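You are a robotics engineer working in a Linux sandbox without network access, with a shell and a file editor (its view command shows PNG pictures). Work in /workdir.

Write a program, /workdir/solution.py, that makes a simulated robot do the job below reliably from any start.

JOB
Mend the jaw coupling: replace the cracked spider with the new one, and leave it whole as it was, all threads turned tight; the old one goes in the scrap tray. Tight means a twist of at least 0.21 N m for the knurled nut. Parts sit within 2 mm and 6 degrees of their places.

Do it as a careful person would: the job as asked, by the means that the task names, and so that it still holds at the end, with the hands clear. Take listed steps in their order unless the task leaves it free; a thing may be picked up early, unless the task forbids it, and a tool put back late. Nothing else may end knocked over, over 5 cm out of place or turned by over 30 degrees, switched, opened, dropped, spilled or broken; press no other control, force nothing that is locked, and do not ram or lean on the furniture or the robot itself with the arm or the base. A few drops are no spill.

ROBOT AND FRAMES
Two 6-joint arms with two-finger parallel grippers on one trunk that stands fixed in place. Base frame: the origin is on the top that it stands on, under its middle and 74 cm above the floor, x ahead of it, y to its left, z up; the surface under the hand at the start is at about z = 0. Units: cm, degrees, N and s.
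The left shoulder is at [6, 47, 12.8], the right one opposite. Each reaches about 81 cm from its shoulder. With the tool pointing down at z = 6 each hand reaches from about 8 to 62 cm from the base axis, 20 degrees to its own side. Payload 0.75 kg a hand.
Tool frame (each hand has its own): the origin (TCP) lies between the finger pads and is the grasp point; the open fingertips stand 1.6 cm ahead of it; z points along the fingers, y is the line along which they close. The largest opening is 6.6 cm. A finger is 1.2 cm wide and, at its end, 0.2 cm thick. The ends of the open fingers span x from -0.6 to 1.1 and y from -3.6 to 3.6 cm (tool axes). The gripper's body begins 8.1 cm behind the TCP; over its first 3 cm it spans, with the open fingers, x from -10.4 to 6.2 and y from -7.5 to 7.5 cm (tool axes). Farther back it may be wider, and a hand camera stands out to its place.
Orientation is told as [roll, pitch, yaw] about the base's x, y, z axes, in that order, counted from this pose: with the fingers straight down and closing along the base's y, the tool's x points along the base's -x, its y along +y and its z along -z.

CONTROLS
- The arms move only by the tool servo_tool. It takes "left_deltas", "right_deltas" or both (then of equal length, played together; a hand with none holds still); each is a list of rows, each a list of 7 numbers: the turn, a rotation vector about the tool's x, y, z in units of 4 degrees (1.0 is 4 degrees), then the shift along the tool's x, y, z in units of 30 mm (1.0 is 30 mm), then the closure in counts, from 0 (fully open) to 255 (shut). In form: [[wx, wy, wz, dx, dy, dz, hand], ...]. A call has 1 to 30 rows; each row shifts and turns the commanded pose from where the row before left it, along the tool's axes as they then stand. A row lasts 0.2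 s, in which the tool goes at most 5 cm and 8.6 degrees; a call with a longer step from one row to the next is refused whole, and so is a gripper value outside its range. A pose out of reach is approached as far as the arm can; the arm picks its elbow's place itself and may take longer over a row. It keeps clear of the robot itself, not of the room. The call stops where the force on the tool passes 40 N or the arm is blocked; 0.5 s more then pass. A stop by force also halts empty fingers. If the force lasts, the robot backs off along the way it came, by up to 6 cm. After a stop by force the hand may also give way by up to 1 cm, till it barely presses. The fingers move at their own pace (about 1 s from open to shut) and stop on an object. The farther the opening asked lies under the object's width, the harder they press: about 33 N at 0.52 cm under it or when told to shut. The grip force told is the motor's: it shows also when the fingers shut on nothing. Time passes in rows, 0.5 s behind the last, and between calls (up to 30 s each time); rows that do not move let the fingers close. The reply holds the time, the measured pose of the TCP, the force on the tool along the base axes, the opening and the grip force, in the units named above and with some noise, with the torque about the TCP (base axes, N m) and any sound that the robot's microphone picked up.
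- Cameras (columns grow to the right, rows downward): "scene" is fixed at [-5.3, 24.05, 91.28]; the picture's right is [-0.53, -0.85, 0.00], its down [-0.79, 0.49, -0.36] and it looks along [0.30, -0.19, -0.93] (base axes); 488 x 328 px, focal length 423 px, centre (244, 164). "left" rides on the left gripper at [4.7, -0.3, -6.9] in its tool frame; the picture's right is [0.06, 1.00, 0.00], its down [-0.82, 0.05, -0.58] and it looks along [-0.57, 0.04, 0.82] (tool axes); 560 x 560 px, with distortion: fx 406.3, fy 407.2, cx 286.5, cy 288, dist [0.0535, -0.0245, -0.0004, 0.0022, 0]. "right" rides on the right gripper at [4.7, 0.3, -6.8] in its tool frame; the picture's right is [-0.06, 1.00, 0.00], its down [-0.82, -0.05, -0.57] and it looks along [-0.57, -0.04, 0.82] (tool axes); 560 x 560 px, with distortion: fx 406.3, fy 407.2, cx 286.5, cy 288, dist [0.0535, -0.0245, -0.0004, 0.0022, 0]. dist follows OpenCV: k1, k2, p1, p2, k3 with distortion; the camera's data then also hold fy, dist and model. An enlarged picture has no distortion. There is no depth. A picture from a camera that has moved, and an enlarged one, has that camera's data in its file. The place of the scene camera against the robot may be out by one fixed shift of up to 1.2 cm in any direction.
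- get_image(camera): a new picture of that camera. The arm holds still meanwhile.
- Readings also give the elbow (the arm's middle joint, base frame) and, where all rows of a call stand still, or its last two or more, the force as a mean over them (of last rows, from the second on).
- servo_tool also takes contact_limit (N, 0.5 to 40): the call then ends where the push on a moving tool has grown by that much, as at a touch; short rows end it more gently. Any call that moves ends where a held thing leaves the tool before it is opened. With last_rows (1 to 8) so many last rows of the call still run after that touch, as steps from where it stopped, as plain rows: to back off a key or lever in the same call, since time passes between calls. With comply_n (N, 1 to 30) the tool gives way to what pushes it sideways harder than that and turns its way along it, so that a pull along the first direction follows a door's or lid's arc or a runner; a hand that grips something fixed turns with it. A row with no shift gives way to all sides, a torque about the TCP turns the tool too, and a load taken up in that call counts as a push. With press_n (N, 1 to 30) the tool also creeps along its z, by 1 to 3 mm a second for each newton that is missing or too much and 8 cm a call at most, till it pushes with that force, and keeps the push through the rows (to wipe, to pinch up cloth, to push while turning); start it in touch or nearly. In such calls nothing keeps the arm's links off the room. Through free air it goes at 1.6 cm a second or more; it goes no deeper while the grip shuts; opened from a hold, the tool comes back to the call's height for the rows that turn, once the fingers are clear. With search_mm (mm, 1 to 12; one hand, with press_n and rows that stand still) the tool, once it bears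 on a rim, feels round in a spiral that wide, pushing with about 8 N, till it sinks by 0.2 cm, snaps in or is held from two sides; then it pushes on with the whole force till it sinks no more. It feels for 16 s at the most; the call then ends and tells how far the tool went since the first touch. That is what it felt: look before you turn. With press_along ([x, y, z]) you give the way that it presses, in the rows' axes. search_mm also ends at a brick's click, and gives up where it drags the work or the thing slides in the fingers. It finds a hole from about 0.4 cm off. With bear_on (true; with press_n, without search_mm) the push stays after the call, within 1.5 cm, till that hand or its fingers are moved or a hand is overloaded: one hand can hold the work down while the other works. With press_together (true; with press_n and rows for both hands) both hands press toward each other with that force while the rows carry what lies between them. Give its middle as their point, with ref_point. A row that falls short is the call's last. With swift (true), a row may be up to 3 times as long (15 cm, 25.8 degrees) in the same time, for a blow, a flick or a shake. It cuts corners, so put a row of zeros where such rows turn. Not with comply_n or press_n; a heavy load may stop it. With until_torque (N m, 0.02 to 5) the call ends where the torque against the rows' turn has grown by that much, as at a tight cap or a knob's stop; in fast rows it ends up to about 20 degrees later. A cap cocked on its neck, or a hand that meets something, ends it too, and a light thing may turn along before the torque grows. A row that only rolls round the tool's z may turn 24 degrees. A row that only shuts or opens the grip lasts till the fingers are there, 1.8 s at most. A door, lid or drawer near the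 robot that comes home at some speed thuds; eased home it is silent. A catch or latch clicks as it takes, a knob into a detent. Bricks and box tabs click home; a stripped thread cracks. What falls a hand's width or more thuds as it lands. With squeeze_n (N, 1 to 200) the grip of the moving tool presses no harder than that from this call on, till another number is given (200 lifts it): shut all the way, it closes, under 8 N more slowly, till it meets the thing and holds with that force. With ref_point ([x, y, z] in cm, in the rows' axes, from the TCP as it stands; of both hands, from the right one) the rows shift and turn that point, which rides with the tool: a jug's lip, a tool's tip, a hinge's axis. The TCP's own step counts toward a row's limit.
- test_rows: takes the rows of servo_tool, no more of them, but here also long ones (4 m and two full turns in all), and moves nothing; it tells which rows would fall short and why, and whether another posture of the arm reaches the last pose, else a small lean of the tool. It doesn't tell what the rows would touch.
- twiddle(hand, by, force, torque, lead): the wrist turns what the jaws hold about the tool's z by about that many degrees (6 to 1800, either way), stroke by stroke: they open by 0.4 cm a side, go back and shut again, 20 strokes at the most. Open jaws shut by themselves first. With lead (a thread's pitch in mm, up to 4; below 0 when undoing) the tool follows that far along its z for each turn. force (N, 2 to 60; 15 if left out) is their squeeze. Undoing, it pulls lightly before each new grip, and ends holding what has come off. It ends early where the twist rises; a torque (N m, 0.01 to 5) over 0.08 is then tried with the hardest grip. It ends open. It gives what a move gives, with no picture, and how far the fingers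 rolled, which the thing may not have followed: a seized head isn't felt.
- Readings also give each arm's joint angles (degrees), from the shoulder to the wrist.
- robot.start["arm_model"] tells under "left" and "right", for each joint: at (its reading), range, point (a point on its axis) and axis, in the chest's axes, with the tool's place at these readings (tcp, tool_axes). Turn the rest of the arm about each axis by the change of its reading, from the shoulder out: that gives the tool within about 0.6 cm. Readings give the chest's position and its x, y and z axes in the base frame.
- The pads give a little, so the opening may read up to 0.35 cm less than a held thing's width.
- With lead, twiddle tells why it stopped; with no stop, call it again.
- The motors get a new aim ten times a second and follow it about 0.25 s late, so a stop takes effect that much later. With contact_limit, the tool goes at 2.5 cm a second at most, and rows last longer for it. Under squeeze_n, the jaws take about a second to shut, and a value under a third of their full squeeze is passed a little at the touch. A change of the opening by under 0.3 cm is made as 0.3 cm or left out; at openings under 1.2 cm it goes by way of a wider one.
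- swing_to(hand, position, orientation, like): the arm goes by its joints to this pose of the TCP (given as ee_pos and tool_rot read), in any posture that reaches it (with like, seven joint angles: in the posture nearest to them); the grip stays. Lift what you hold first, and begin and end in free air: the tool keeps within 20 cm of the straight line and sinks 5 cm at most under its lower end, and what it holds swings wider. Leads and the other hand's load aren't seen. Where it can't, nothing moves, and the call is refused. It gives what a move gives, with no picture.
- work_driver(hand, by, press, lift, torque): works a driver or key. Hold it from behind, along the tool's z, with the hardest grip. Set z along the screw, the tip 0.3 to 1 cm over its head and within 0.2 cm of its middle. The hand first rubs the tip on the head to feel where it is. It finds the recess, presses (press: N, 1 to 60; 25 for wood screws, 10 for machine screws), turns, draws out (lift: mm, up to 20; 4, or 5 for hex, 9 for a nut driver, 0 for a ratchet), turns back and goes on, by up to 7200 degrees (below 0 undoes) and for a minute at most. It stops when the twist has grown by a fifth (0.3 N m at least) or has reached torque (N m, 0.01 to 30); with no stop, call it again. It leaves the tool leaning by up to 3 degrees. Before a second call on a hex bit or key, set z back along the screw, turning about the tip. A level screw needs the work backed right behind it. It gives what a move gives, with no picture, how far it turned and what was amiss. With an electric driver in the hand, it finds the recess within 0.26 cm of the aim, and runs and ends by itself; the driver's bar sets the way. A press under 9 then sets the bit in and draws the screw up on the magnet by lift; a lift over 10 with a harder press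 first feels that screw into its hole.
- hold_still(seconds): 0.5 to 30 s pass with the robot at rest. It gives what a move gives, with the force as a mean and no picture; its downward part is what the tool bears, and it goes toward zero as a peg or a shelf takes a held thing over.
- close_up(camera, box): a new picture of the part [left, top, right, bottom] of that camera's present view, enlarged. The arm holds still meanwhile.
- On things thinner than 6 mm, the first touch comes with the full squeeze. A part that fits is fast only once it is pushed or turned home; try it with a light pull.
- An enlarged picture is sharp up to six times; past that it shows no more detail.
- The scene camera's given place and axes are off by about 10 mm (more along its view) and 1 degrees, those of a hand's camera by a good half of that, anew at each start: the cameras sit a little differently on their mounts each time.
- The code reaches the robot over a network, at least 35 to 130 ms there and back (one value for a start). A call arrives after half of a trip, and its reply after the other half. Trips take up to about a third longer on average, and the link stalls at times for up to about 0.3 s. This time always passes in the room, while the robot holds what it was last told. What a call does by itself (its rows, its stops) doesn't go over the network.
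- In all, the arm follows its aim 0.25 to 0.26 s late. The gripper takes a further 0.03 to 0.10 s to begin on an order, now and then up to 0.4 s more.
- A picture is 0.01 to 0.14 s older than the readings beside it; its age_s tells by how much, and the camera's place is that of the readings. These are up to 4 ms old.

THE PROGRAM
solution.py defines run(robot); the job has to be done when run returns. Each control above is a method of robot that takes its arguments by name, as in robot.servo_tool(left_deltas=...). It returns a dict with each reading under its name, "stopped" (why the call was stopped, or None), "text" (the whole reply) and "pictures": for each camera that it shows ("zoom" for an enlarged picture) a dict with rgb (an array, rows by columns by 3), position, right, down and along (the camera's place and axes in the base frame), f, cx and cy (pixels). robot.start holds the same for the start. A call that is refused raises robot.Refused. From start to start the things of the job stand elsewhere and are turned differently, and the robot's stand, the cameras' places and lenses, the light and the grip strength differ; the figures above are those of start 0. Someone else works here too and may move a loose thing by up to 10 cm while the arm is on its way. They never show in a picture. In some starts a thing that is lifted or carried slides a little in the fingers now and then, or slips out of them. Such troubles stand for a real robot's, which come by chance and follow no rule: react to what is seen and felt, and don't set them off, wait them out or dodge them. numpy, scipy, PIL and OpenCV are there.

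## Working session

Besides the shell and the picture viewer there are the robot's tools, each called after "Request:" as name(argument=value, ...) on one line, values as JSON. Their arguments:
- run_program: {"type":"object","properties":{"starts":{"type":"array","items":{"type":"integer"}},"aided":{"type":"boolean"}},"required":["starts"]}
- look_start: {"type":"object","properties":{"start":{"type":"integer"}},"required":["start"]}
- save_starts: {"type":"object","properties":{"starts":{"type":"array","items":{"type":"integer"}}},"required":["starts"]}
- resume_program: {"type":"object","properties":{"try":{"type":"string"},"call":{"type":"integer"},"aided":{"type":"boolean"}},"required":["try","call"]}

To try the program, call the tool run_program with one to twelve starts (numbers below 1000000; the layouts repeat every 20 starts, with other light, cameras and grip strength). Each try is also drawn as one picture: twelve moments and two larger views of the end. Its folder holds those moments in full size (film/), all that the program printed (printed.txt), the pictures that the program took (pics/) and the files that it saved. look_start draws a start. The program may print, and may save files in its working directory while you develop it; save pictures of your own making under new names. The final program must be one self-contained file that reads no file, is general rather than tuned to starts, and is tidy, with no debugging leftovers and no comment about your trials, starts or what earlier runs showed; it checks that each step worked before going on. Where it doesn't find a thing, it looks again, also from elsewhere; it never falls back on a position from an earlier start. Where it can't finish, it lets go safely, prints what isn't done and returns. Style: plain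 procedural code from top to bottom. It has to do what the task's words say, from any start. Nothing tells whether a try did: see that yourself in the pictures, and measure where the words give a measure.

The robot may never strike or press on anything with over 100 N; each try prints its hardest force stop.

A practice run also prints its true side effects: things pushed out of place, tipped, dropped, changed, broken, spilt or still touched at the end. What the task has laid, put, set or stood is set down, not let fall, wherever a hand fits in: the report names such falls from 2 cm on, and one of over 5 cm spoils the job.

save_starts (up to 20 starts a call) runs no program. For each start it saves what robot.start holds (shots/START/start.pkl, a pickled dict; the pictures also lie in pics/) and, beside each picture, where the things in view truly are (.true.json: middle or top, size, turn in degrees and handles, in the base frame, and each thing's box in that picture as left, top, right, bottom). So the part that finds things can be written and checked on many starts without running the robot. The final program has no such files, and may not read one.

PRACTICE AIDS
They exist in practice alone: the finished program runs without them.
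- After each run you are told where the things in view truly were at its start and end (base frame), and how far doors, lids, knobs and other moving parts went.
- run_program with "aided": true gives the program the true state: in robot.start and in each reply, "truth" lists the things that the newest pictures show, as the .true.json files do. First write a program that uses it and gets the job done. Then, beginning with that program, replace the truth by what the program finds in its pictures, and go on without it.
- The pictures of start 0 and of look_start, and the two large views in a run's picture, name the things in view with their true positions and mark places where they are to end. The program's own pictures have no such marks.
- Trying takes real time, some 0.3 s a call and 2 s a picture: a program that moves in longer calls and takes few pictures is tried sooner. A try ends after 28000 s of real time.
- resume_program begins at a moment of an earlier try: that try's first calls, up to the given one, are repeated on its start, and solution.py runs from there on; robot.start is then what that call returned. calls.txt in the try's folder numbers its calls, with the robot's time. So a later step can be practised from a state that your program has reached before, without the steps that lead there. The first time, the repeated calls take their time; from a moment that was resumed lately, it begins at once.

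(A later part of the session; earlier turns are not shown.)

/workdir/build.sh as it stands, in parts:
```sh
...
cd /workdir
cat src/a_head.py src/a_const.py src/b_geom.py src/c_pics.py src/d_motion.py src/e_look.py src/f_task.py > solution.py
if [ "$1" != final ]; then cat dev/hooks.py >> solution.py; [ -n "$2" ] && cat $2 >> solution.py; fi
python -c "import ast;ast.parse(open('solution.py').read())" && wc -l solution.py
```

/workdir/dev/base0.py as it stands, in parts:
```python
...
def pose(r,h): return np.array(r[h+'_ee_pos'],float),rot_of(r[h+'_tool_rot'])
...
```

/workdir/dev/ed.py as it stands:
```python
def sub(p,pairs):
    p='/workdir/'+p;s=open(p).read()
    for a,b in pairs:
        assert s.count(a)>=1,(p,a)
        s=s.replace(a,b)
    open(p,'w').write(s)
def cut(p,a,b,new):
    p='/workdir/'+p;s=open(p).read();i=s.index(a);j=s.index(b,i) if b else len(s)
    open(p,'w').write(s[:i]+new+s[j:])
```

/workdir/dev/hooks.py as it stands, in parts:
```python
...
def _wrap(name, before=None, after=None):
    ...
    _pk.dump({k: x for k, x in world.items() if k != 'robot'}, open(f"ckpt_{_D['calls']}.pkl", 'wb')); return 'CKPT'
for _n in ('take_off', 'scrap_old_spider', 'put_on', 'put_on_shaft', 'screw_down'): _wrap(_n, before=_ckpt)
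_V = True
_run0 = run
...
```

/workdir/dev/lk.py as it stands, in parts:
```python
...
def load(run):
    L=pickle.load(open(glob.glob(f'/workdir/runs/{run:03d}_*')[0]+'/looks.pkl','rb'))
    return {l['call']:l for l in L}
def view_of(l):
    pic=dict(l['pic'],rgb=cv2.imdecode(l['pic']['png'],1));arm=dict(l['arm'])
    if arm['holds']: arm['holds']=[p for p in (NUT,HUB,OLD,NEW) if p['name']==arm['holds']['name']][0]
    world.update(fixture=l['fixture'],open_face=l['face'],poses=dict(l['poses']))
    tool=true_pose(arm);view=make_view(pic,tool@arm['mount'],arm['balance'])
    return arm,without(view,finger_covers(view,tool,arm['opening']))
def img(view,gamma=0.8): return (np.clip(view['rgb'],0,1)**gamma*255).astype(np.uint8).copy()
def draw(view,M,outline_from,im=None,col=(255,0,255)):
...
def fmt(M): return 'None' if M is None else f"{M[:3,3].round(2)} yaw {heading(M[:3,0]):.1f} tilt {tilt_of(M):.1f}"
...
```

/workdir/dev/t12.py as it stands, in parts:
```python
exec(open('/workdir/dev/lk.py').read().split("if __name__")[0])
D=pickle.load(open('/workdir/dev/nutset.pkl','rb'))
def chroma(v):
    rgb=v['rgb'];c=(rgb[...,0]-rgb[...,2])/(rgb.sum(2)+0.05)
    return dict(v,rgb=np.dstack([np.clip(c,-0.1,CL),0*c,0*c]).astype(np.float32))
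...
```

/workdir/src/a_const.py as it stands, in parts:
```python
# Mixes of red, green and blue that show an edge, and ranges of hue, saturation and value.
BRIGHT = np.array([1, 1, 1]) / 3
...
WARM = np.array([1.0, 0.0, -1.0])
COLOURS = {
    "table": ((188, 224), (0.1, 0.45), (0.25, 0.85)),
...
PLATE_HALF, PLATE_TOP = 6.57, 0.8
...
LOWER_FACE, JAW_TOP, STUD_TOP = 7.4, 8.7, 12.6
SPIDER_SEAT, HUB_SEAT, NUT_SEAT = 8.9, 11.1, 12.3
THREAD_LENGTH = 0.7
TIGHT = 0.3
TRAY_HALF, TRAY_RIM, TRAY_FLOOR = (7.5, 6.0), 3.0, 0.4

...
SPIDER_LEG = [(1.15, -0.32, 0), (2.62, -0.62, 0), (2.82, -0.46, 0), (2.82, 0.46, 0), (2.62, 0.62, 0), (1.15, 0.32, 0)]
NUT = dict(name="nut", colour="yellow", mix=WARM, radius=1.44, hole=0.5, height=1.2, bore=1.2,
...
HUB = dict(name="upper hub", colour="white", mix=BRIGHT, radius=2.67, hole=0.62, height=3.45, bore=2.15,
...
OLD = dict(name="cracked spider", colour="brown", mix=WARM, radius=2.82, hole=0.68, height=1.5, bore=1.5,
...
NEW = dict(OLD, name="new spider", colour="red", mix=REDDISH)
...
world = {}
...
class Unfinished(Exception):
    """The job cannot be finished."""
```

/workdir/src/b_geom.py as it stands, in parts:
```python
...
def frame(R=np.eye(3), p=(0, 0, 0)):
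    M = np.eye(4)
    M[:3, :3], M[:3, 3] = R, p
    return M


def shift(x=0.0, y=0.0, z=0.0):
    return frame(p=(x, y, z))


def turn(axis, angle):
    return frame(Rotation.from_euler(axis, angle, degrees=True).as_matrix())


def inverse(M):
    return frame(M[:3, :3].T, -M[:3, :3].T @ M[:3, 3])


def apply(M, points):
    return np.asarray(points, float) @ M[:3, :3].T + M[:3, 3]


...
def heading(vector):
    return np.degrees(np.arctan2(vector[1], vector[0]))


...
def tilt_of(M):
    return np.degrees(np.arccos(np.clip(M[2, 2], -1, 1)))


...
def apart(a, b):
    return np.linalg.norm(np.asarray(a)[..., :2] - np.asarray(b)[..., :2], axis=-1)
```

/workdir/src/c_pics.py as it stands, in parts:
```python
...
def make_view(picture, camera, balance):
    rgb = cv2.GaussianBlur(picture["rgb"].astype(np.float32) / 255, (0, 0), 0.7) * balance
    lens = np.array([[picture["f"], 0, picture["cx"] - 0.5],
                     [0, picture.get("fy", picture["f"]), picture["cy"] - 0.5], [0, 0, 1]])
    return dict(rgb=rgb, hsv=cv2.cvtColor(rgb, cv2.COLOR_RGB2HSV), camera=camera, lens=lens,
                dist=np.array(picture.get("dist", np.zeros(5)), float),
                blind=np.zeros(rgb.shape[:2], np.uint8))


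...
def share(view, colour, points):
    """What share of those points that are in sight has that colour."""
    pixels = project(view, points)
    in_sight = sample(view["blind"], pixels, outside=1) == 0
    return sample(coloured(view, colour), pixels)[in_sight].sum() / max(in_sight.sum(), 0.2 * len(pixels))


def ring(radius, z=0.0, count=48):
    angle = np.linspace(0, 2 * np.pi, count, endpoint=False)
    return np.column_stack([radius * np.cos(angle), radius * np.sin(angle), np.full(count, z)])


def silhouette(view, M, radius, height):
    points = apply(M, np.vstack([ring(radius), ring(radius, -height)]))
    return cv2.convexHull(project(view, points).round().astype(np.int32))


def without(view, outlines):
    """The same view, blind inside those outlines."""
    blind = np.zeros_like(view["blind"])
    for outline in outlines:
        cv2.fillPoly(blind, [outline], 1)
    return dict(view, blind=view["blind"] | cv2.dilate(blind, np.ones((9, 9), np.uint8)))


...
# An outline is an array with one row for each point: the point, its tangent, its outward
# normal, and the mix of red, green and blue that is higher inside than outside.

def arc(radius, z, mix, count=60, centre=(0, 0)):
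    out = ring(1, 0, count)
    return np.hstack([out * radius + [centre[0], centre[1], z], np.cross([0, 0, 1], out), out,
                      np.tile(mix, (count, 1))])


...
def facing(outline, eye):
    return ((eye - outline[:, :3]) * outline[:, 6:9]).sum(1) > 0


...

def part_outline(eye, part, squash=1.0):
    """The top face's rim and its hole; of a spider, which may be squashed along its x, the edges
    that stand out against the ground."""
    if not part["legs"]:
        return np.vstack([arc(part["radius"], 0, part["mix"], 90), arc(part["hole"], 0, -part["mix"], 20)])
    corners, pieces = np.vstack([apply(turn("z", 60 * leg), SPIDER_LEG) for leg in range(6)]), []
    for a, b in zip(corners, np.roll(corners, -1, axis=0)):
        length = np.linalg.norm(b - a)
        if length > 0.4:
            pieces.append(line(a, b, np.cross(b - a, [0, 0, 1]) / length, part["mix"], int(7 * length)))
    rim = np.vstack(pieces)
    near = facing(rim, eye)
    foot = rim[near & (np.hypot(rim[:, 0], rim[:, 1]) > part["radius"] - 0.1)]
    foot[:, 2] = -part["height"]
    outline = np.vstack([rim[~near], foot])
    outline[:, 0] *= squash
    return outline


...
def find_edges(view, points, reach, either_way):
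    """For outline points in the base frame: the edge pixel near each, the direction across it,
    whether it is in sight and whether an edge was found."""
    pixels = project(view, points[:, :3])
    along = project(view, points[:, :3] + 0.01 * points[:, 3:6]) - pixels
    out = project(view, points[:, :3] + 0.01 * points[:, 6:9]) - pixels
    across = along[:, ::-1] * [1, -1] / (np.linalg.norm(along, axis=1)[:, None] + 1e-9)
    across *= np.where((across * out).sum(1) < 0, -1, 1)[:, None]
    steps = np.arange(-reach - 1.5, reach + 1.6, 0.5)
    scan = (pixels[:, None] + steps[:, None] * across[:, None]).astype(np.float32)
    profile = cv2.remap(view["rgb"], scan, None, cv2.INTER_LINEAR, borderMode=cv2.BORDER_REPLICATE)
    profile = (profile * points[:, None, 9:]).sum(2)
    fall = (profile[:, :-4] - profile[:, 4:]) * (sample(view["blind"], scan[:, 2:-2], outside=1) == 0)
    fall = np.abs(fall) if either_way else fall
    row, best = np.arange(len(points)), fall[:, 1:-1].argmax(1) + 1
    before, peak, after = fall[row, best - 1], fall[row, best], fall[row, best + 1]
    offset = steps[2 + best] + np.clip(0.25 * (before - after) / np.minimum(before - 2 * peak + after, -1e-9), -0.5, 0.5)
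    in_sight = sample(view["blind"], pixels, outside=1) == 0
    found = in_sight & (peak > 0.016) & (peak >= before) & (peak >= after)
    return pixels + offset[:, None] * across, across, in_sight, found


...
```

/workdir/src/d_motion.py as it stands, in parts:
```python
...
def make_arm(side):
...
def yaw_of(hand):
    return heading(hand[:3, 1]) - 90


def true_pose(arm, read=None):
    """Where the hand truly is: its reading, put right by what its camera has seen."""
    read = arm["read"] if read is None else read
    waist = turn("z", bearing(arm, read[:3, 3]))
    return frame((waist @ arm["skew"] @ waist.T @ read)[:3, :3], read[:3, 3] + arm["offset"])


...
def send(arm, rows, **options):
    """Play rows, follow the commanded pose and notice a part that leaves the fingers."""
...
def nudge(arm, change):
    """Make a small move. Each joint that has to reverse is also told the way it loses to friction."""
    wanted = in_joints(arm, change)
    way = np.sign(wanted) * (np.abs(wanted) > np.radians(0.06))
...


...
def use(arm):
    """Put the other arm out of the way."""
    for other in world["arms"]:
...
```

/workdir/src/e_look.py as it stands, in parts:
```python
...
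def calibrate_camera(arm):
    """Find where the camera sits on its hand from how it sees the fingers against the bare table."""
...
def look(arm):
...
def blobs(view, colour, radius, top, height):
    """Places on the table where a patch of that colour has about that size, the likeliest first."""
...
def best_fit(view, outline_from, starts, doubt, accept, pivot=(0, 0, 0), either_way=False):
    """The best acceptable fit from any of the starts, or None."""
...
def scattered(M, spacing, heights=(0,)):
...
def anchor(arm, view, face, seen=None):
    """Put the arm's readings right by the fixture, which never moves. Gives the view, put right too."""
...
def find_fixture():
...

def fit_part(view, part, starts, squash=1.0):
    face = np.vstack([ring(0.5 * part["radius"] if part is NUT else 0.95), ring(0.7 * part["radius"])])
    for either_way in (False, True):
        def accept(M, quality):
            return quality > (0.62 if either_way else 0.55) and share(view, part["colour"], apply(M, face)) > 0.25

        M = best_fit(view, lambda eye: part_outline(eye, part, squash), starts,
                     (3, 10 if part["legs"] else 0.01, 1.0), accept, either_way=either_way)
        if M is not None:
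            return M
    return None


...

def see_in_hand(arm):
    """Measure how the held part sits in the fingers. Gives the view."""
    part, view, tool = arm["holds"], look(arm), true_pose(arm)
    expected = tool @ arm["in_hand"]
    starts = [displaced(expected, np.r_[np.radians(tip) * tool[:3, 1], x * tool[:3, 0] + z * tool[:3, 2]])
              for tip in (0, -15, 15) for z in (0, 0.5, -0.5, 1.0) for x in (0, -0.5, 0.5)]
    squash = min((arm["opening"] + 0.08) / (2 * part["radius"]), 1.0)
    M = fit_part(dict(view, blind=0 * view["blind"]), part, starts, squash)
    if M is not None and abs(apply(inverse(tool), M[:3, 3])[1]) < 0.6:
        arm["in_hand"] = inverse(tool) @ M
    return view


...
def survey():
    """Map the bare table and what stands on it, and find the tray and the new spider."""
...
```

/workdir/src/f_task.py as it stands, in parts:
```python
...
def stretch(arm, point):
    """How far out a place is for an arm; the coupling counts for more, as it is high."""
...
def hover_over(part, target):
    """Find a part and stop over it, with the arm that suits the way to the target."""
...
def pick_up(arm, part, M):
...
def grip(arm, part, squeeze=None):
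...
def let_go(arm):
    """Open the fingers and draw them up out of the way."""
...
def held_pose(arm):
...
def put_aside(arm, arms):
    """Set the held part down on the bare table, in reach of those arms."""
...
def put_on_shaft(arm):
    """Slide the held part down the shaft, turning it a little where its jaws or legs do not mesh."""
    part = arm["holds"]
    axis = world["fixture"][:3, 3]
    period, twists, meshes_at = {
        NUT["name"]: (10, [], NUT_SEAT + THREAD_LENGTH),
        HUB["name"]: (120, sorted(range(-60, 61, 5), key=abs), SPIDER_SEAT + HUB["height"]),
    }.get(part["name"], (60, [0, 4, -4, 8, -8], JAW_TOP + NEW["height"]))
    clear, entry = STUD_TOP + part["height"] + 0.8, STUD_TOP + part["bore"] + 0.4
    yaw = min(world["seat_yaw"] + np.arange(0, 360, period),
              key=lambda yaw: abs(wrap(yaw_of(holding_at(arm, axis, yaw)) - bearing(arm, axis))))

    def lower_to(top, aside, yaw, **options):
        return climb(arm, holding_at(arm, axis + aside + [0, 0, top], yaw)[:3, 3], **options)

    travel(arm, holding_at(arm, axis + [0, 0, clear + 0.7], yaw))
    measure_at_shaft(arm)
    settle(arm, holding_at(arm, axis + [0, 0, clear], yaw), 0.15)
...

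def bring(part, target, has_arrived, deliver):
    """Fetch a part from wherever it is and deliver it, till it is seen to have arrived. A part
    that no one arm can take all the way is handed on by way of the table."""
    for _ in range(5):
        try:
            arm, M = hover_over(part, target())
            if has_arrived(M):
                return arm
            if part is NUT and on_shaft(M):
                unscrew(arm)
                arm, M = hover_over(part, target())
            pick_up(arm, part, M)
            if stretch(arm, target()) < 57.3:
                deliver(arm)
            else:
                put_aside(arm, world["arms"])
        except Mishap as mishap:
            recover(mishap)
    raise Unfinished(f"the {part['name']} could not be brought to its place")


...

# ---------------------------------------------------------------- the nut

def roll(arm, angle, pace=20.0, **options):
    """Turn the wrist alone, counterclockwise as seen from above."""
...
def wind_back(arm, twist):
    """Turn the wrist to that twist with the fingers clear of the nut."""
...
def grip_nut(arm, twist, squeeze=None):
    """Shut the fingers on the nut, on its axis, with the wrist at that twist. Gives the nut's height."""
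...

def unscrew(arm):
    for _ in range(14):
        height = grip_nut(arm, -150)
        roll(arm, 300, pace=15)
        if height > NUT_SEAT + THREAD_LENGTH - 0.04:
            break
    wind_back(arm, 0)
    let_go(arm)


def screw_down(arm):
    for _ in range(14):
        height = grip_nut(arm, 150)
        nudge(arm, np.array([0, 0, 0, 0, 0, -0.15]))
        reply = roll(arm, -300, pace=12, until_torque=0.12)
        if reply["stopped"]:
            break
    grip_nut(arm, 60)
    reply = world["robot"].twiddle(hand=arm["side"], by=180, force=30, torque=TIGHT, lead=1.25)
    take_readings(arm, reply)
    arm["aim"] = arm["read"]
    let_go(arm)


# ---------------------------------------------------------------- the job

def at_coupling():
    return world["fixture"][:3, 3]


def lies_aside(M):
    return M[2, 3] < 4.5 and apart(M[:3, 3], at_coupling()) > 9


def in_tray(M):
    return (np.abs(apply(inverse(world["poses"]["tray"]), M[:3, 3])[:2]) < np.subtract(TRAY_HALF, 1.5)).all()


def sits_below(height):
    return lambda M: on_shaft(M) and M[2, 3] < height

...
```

View /workdir/pics/t.png

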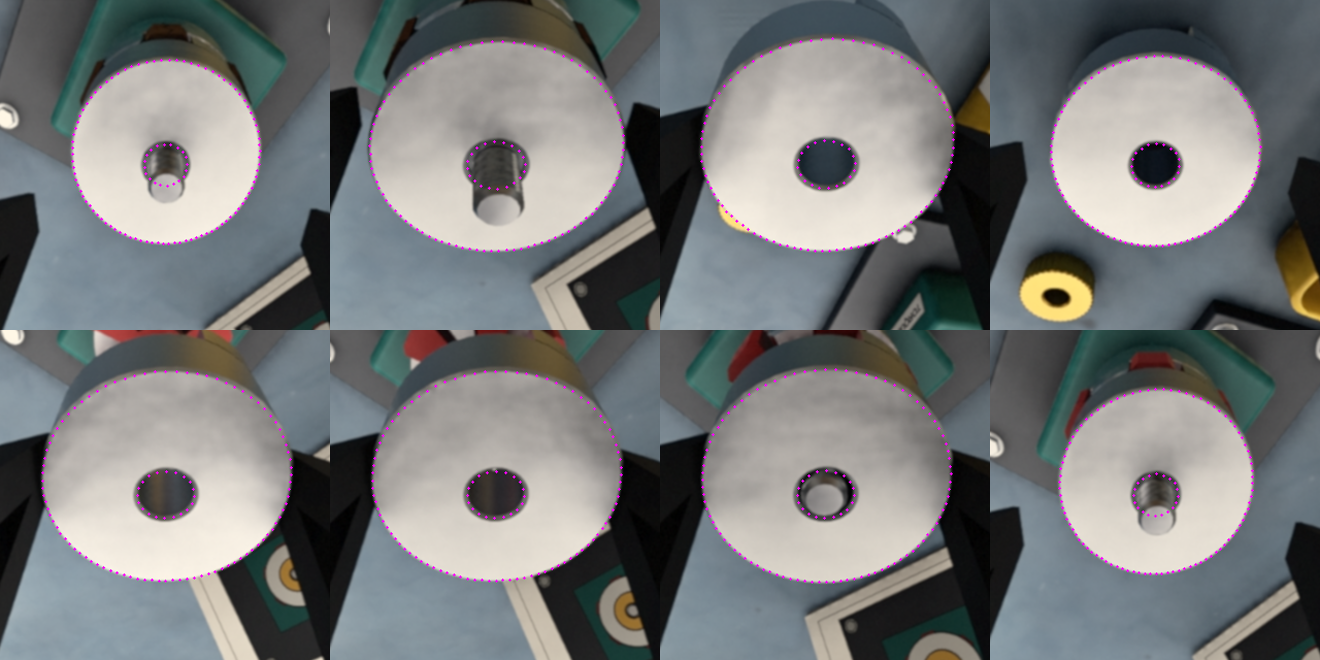

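```bash
cd /workdir && python - <<'E'
exec(open('/workdir/dev/ed.py').read())
cut('src/a_const.py','# Mixes of red','COLOURS = {','''# Mixes of red, green, blue and warmth that show an edge, and ranges of hue, saturation and value.
BRIGHT = np.array([1, 1, 1, 0]) / 3
GREENISH = np.array([-1.0, 1.0, 0.0, 0.0])
REDDISH = np.array([1.0, -1.0, 0.0, 0.0])
ORANGE = np.array([1.0, 0.0, -1.0, 0.0])
WARMTH = np.array([0.0, 0.0, 0.0, 1.0])
''')
sub('src/a_const.py',[('mix=WARM,','mix=ORANGE,'),('hole=0.62','hole=0.69'),('name="nut", colour="yellow"','name="nut", colour="brass"'),
('''    "brown"''','''    "brass": ((31, 56), (0.5, 1.0), (0.12, 9.0)),
    "brown"'''),
('TIGHT = 0.3\n','TIGHT, TIGHTEN_TO = 0.21, 0.33\n')])
sub('src/c_pics.py',[('''    return dict(rgb=rgb, hsv=''','''    warmth = np.clip((rgb[..., 0] - rgb[..., 2]) / (rgb.sum(2) + 0.05), -0.1, 0.25)
    return dict(channels=np.dstack([rgb, warmth]), hsv='''),
('''cv2.COLOR_RGB2HSV), camera=camera, lens=lens,
                dist=np.array(picture.get("dist", np.zeros(5)), float),
                blind=''','''cv2.COLOR_RGB2HSV), camera=camera,
                lens=lens, dist=np.array(picture.get("dist", np.zeros(5)), float),
                blind='''),
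('cv2.remap(view["rgb"]','cv2.remap(view["channels"]'),
('the mix of red, green and blue that is higher','the mix of the channels that is higher'),
('''def part_outline(eye''','''def nut_silhouette(eye):
    """The far rim of the top and the near rim of the foot; its top may mirror light or dark."""
    outline = arc(NUT["radius"] + 0.03, -0.04, WARMTH, 90)
    outline[facing(outline, eye), 2] = 0.05 - NUT["height"]
    return outline


def part_outline(eye''')])
sub('dev/lk.py',[("view['rgb']","view['channels'][...,:3]")])
cut('src/e_look.py','def fit_part','def see_in_hand','''def fit_part(view, part, starts, aloft, squash=1.0):
    """The pose of a part, or None. One that lies on the table has its foot in shadow."""
    face = np.vstack([ring(0.5 * part["radius"] if part is NUT else 0.95), ring(0.7 * part["radius"])])
    by_silhouette = aloft and part is NUT
    outline_from = nut_silhouette if by_silhouette else lambda eye: part_outline(eye, part, squash)
    doubt = (1.5 if by_silhouette else 3, 10 if part["legs"] else 0.01, 1.0)
    for either_way in (False, True):
        def accept(M, quality):
            return quality > (0.62 if either_way else 0.55) and share(view, part["colour"], apply(M, face)) > 0.25

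        M = best_fit(view, outline_from, starts, doubt, accept, either_way=either_way)
        if M is not None:
            return M
    return None


def on_shaft(M):
    return apart(M[:3, 3], world["fixture"][:3, 3]) < 1.5 and M[2, 3] > LOWER_FACE


def see_part(arm, part, guess):
    """One look at a part that is expected at a pose. Gives its pose, or None."""
    view, M = look(arm), None
    turns = [turn("z", angle) for angle in ((0, 20, 40) if part["legs"] else (0,))]
    if on_shaft(guess):
        view = anchor(arm, view, world["open_face"])
        stud = silhouette(view, world["fixture"] @ shift(z=STUD_TOP), 0.5, STUD_TOP - SPIDER_SEAT)
        heights = np.arange(part["seat"], STUD_TOP + part["bore"] + 0.5, 0.7) - guess[2, 3]
        starts = [guess] + [shift(z=z) @ guess for z in heights] + list(scattered(guess, 0.5))
        M = fit_part(without(view, [stud]) if part["legs"] else view, part,
                     [start @ spin for start in starts for spin in turns], aloft=True)
    if M is None:
        starts = [] if on_shaft(guess) else [guess]
        for top in (part["height"], part["height"] + PLATE_TOP):
            for place in blobs(view, part["colour"], part["radius"], top, 0.0 if part is HUB else 0.7)[:2]:
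                starts += scattered(place @ frame(guess[:3, :3]), 0.5)
        M = fit_part(view, part, [start @ spin for start in starts for spin in turns], aloft=False)
    if M is None or (part is HUB and on_shaft(M)) and M[2, 3] < SPIDER_SEAT:
        return None
    world["poses"][part["name"]] = M
    return M


''')
sub('src/e_look.py',[('part, starts, squash)','part, starts, True, squash)')])
cut('src/f_task.py','def bring','# ---------------------------------------------------------------- the nut','''def carry(arm, part, M, target, deliver):
    """Pick a part up and deliver it. If the arm cannot reach the target, it hands the part on by
    way of the table."""
    pick_up(arm, part, M)
    if stretch(arm, target) < 57.3:
        deliver(arm)
    else:
        put_aside(arm, world["arms"])


def free_hands():
    for arm in world["arms"]:
        if arm["holds"]:
            put_aside(arm, [arm])
        elif arm["closure"] or true_pose(arm)[2, 3] < 15:
            let_go(arm)


''')
cut('src/f_task.py','def unscrew',None,'''def unscrew(arm):
    for _ in range(12):
        height = grip_nut(arm, -150)
        roll(arm, 300, pace=15)
        if height > NUT_SEAT + THREAD_LENGTH - 0.06:
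            break
    wind_back(arm, 0)
    let_go(arm)


def run_down(arm):
    """Turn the nut down its thread with a light grip. Tells whether it has come to its seat."""
    for stroke in range(14):
        height = grip_nut(arm, 150, squeeze=12)
        if stroke >= 4 and height > NUT_SEAT + THREAD_LENGTH - 0.1:
            return False
        nudge(arm, np.array([0, 0, 0, 0, 0, -0.15]))
        if roll(arm, -300, pace=12, until_torque=0.1)["stopped"] and height < NUT_SEAT + 0.25:
            return True
    return False


def feel_twist(arm):
    """Turn the wrist clockwise by a little. Gives the torque against it."""
    reply = send(arm, [np.array([0, 0, 0.5, 0, 0, 0]), np.zeros(6), np.zeros(6)])
    return -np.dot(reply[arm["side"] + "_torque"], arm["read"][:3, 2])


def tighten(arm):
    """Twist the seated nut with the hardest grip. Gives the most it took, less the wrist's friction."""
    wind_back(arm, 68)
    friction = np.mean([feel_twist(arm) for _ in range(4)][1:])
    grip_nut(arm, 60)
    felt, most, opening = [0.0], 0.0, arm["opening"]
    for _ in range(30):
        felt.append(feel_twist(arm) - friction)
        most = max(most, np.mean(felt[-2:]))
        slipping = arm["opening"] < opening - 0.14 or most > TIGHT and np.mean(felt[-2:]) < most - 0.1
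        if most > TIGHTEN_TO or slipping:
            break
    wind_back(arm, 0)
    return most


# ---------------------------------------------------------------- the steps of the job
# Each step looks first. It tells that it is done, or else does a round of work and is called again.

def at_coupling():
    return world["fixture"][:3, 3]


def get_ready():
    for arm in world["arms"]:
        if "mount" not in arm:
            calibrate_camera(arm)
    find_fixture()
    survey()
    for part in (NUT, HUB, OLD):
        world["poses"][part["name"]] = world["fixture"] @ shift(z=part["seat"])
    world["slot_yaw"] = heading(world["fixture"][:3, 0])
    return True


def take_off(part):
    world["open_face"] = part["rests_on"]
    arm, M = hover_over(part, at_coupling())
    if M[2, 3] < 4.5 and apart(M[:3, 3], at_coupling()) > 9:
        return True
    if part is NUT and on_shaft(M):
        unscrew(arm)
        arm, M = hover_over(part, at_coupling())
    carry(arm, part, M, at_coupling(), lambda arm: put_aside(arm, [arm]))
    return False


def scrap_old_spider():
    arm, M = hover_over(OLD, world["poses"]["tray"][:3, 3])
    if M[2, 3] < TRAY_RIM and share(look(arm), "brass", apply(M, ring(3.5, -OLD["height"]))) > 0.55:
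        return True
    if on_shaft(M) and M[2, 3] < JAW_TOP + 1.0:
        world["slot_yaw"] += 30 * round((heading(M[:3, 0]) - world["slot_yaw"]) / 30)
    carry(arm, OLD, M, world["poses"]["tray"][:3, 3], put_in_tray)
    return False


def put_on(part):
    world["open_face"] = part["rests_on"]
    arm, M = hover_over(part, at_coupling())
    if on_shaft(M) and M[2, 3] < part["seat"] + 0.25:
        return True
    carry(arm, part, M, at_coupling(), put_on_shaft)
    return False


def fasten_nut():
    world["open_face"] = NUT["rests_on"]
    arm, M = hover_over(NUT, at_coupling())
    if not on_shaft(M) or M[2, 3] > NUT_SEAT + THREAD_LENGTH + 0.3 or tilt_of(M) > 6:
        carry(arm, NUT, M, at_coupling(), put_on_shaft)
    elif M[2, 3] < NUT_SEAT + 0.2 and world.get("twist", 0) > TIGHT + 0.04:
        return True
    elif run_down(arm):
        world["twist"] = tighten(arm)
    else:
        unscrew(arm)
        arm, M = hover_over(NUT, at_coupling())
        carry(arm, NUT, M, at_coupling(), put_on_shaft)
    return False


def clear_hands():
    use(None)
    return True


STEPS = [("find the coupling, the tray and the new spider", get_ready),
         ("take off the nut", lambda: take_off(NUT)),
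         ("take off the upper hub", lambda: take_off(HUB)),
         ("put the cracked spider in the scrap tray", scrap_old_spider),
         ("put in the new spider", lambda: put_on(NEW)),
         ("put back the upper hub", lambda: put_on(HUB)),
         ("put back the nut and turn it tight", fasten_nut),
         ("make sure that the cracked spider lies in the tray", scrap_old_spider),
         ("draw the hands clear", clear_hands)]


def see_through(step, rounds=12):
    for _ in range(rounds):
        try:
            if "free" in world:
                free_hands()
            if step():
                return
        except Mishap as mishap:
            print(f"Trying again: {mishap}.")
    raise Unfinished("it did not work in many tries")


def give_up():
    """Set down what is held and draw the hands back, as far as that can be done."""
    for action in (free_hands, free_hands, clear_hands):
        try:
            action()
        except (Mishap, Unfinished, world["robot"].Refused) as trouble:
            print(f"While letting go: {trouble}.")


def run(robot):
    world.clear()
    world.update(robot=robot, poses={})
    world["arms"] = [make_arm("right"), make_arm("left")]
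    for number, (_, step) in enumerate(STEPS):
        try:
            see_through(step)
        except (Unfinished, robot.Refused) as trouble:
            print(f"Stopped: {trouble}. Not done: " + "; ".join(words for words, _ in STEPS[number:]) + ".")
            give_up()
            return
    print(f"The coupling is mended. The nut took a twist of {world['twist']:.2f} N m.")
''')
sub('src/f_task.py',[('''    period, twists, meshes_at = {''','''    seat_yaw = world["slot_yaw"] if part["legs"] else heading(world["fixture"][:3, 0])
    period, twists, meshes_at = {'''),('world["seat_yaw"] + np','seat_yaw + np'),
('[0, 4, -4, 8, -8], JAW','sorted(range(-28, 33, 4), key=abs), JAW')])
sub('dev/hooks.py',[("for _n in ('take_off', 'scrap_old_spider', 'put_on', 'put_on_shaft', 'screw_down')","for _n in ('take_off', 'put_on', 'put_on_shaft', 'run_down', 'tighten')"),
("_V = True","_wrap('feel_twist', after=lambda r, n, arm: f\"{r:.2f} op {arm['opening']}\")\n_wrap('grip_nut', after=lambda r, n, arm, *a, **k: f\"{r:.2f} op {arm['opening']}\")\n_V = True")])
E
./build.sh dev; sed -i "s/v\['rgb'\]/v['channels'][...,:3]/" dev/t12.py; python - <<'E'
exec(open('/workdir/dev/lk.py').read().split("if __name__")[0])
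# smoke test of the part fits on stored looks
for run,calls in ((11,(39,88,238,253,257,303,322,368,382)),(14,(375,380,396,403,410,415,429,433,451,512,554,573,587))):
    L=load(run)
    for c in calls:
        arm,v=view_of(L[c]);look=lambda a:v;t=time.time()
        if arm['holds']:
            if arm['holds']['legs']:
                M=true_pose(arm)@arm['in_hand'];M=M@turn("z", 60 * round((yaw_of(true_pose(arm)) + 90 - heading(M[:3, 0])) / 60));arm['in_hand']=inverse(true_pose(arm))@M
            a=arm['in_hand'].copy();see_in_hand(arm);print(c,'hand',arm['holds']['name'],a[:3,3].round(2),arm['in_hand'][:3,3].round(2),fmt(held_pose(arm)),round(time.time()-t,2))
        else:
            part={39:NUT,88:NUT,253:NUT,257:HUB,322:OLD,382:OLD,375:OLD,380:NEW,429:NEW,433:HUB,512:NUT,587:NUT}[c]
            M=see_part(arm,part,L[c]['poses'][part['name']]);print(c,part['name'],fmt(M),round(time.time()-t,2))
            if c==375: print(share(v,"brass",apply(M,ring(3.5,-1.5))))
E
```

```text
1428 solution.py
39 nut [29.36  0.65 12.24] yaw -0.4 tilt 0.3 0.03
88 nut [29.32  0.7  12.48] yaw -0.4 tilt 1.7 0.03
238 hand nut [0.23 0.   0.71] [0.2  0.01 0.71] [16.37  5.91  6.21] yaw -29.8 tilt 1.1 0.01
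253 nut [16.3   5.8   1.37] yaw -30.9 tilt 0.7 0.03
257 upper hub [29.38  0.66 11.09] yaw -0.4 tilt 0.3 0.02
303 hand upper hub [0.3  0.   0.08] [0.27 0.01 0.05] [17.12 14.02  8.31] yaw -15.1 tilt 0.7 0.01
322 cracked spider [29.35  0.65  8.94] yaw -0.6 tilt 0.7 0.03
368 hand cracked spider [0.2  0.01 0.51] [0.21 0.   0.47] [26.1  21.49 13.62] yaw 38.6 tilt 4.0 0.4
382 cracked spider [17.19 22.    1.59] yaw 29.9 tilt 0.4 0.05
375 cracked spider [29.42 17.62  2.09] yaw 60.4 tilt 1.0 0.83
0.9583333333333334
380 new spider [ 20.74 -10.63   1.53] yaw -16.1 tilt 0.5 0.04
396 hand new spider [0.07 0.   0.45] [0.12 0.   0.44] [29.    0.76 16.42] yaw 179.7 tilt 1.3 0.02
403 hand new spider [-0.27  0.05  1.01] [0.15 0.   0.93] [29.43  0.18 14.58] yaw 179.8 tilt 4.6 0.02
410 hand new spider [-0.24  0.04  1.54] [0.27 0.   0.73] [29.36  0.08 13.99] yaw -179.5 tilt 3.6 0.02
415 hand new spider [-0.08  0.06  1.24] [ 0.13  0.01 -0.08] [29.31  0.53 11.74] yaw -179.7 tilt 6.2 0.02
429 new spider [29.29  0.58  8.98] yaw -1.0 tilt 0.6 0.03
433 upper hub [17.07 13.97  3.61] yaw -14.2 tilt 0.8 0.06
451 hand upper hub [0.13 0.   0.01] [0.17 0.01 0.12] [29.25  0.69 18.29] yaw -1.0 tilt 0.4 0.01
512 nut [16.27  5.8   1.21] yaw -30.9 tilt 0.9 0.03
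554 hand nut [0.14 0.   0.79] [0.19 0.02 1.02] [29.47  0.8  16.04] yaw -0.0 tilt 1.4 0.19
573 hand nut [0.19 0.01 1.05] [0.26 0.03 0.95] [29.36  0.76 13.12] yaw -0.3 tilt 1.4 0.01
587 nut [29.36  0.72 12.96] yaw -0.3 tilt 0.2 0.02
```

```bash
cd /workdir && ls && cat build.sh && wc -l src/*.py dev/hooks.py && cat src/a_head.py src/a_const.py src/b_geom.py
```

```text
build.sh
dev
pics
runs
shots
solution.py
src
start0
#!/bin/bash
# build.sh [final | dev [experiment.py]]
cd /workdir
cat src/a_head.py src/a_const.py src/b_geom.py src/c_pics.py src/d_motion.py src/e_look.py src/f_task.py > solution.py
if [ "$1" != final ]; then cat dev/hooks.py >> solution.py; [ -n "$2" ] && cat $2 >> solution.py; fi
python -c "import ast;ast.parse(open('solution.py').read())" && wc -l solution.py
   57 src/a_const.py
   12 src/a_head.py
   53 src/b_geom.py
  239 src/c_pics.py
  211 src/d_motion.py
  261 src/e_look.py
  495 src/f_task.py
  100 dev/hooks.py
 1428 total
"""Mend a jaw coupling: nut off, hub off, cracked spider to the scrap tray, new spider in,
hub on, nut tight.

Every part is measured in the hand's own camera by fitting its outline to the picture, and
the hand is moved by the difference that is seen. Lengths are in cm, angles in degrees.
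A pose is a 4 x 4 matrix; that of a part lies in the middle of its top face.
"""
import cv2
import numpy as np
from scipy.ndimage import map_coordinates
from scipy.spatial.transform import Rotation

# Mixes of red, green, blue and warmth that show an edge, and ranges of hue, saturation and value.
BRIGHT = np.array([1, 1, 1, 0]) / 3
GREENISH = np.array([-1.0, 1.0, 0.0, 0.0])
REDDISH = np.array([1.0, -1.0, 0.0, 0.0])
ORANGE = np.array([1.0, 0.0, -1.0, 0.0])
WARMTH = np.array([0.0, 0.0, 0.0, 1.0])
COLOURS = {
    "table": ((188, 224), (0.1, 0.45), (0.25, 0.85)),
    "white": ((0, 360), (0.0, 0.24), (0.58, 9.0)),
    "green": ((150, 186), (0.42, 1.0), (0.1, 0.7)),
    "yellow": ((34, 56), (0.5, 1.0), (0.25, 9.0)),
    "brass": ((31, 56), (0.5, 1.0), (0.12, 9.0)),
    "brown": ((14, 34), (0.45, 1.0), (0.08, 0.55)),
    "red": ((-14, 13), (0.45, 1.0), (0.15, 9.0)),
}

# The fixture, from the middle of its foot, and the scrap tray.
PLATE_HALF, PLATE_TOP = 6.57, 0.8
BLOCK_HALF, BLOCK_TOP = 3.6, 4.29
LOWER_FACE, JAW_TOP, STUD_TOP = 7.4, 8.7, 12.6
SPIDER_SEAT, HUB_SEAT, NUT_SEAT = 8.9, 11.1, 12.3
THREAD_LENGTH = 0.7
TIGHT, TIGHTEN_TO = 0.21, 0.33
TRAY_HALF, TRAY_RIM, TRAY_FLOOR = (7.5, 6.0), 3.0, 0.4

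# The parts. bore is how far the hole reaches down, grip how far under the top the pads take hold.
# A spider is soft, so it is squeezed only lightly (N).
SPIDER_LEG = [(1.15, -0.32, 0), (2.62, -0.62, 0), (2.82, -0.46, 0), (2.82, 0.46, 0), (2.62, 0.62, 0), (1.15, 0.32, 0)]
NUT = dict(name="nut", colour="brass", mix=ORANGE, radius=1.44, hole=0.5, height=1.2, bore=1.2,
           legs=0, grip=0.3, squeeze=200, seat=NUT_SEAT, rests_on=HUB_SEAT)
HUB = dict(name="upper hub", colour="white", mix=BRIGHT, radius=2.67, hole=0.69, height=3.45, bore=2.15,
           legs=0, grip=1.0, squeeze=200, seat=HUB_SEAT, rests_on=SPIDER_SEAT)
OLD = dict(name="cracked spider", colour="brown", mix=ORANGE, radius=2.82, hole=0.68, height=1.5, bore=1.5,
           legs=6, grip=0.55, squeeze=7, seat=SPIDER_SEAT, rests_on=LOWER_FACE)
NEW = dict(OLD, name="new spider", colour="red", mix=REDDISH)

# The tip, inner and outer edge of a shut finger as its camera sees them, in the tool's frame.
FINGER_EDGES = [((0.72, 0, 1.606), (-0.03, 0, 1.606)),
                ((-0.362, 0.055, 1.0), (-2.397, 0.62, -4.5)),
                ((0.957, 0.462, 1.0), (1.441, 1.574, -1.5))]
WIDE_OPEN = 6.6
WRIST_TO_TOOL, WRIST_REACH = 20.0, 59.6
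DOWN = np.diag([-1.0, 1.0, -1.0, 1.0])

# The table top, cell by cell.
CELLS = np.stack(np.meshgrid(np.arange(0.0, 65), np.arange(-48.0, 49), [0.0], indexing="ij"), -1)[:, :, 0]

world = {}


class Mishap(Exception):
    """A step went wrong and can be tried again."""


class Unfinished(Exception):
    """The job cannot be finished."""


# ---------------------------------------------------------------- poses

def frame(R=np.eye(3), p=(0, 0, 0)):
    M = np.eye(4)
    M[:3, :3], M[:3, 3] = R, p
    return M


def shift(x=0.0, y=0.0, z=0.0):
    return frame(p=(x, y, z))


def turn(axis, angle):
    return frame(Rotation.from_euler(axis, angle, degrees=True).as_matrix())


def inverse(M):
    return frame(M[:3, :3].T, -M[:3, :3].T @ M[:3, 3])


def apply(M, points):
    return np.asarray(points, float) @ M[:3, :3].T + M[:3, 3]


def difference(A, B):
    """The turn (radians) and shift that lead from pose A to pose B, along the base axes."""
    return np.r_[Rotation.from_matrix(B[:3, :3] @ A[:3, :3].T).as_rotvec(), B[:3, 3] - A[:3, 3]]


def displaced(M, change):
    return frame(Rotation.from_rotvec(change[:3]).as_matrix() @ M[:3, :3], M[:3, 3] + change[3:])


def heading(vector):
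    return np.degrees(np.arctan2(vector[1], vector[0]))


def wrap(angle, period=360.0):
    return (angle + period / 2) % period - period / 2


def tilt_of(M):
    return np.degrees(np.arccos(np.clip(M[2, 2], -1, 1)))


def upright(M):
    return shift(*M[:3, 3]) @ turn("z", heading(M[:3, 0]))


def apart(a, b):
    return np.linalg.norm(np.asarray(a)[..., :2] - np.asarray(b)[..., :2], axis=-1)
```

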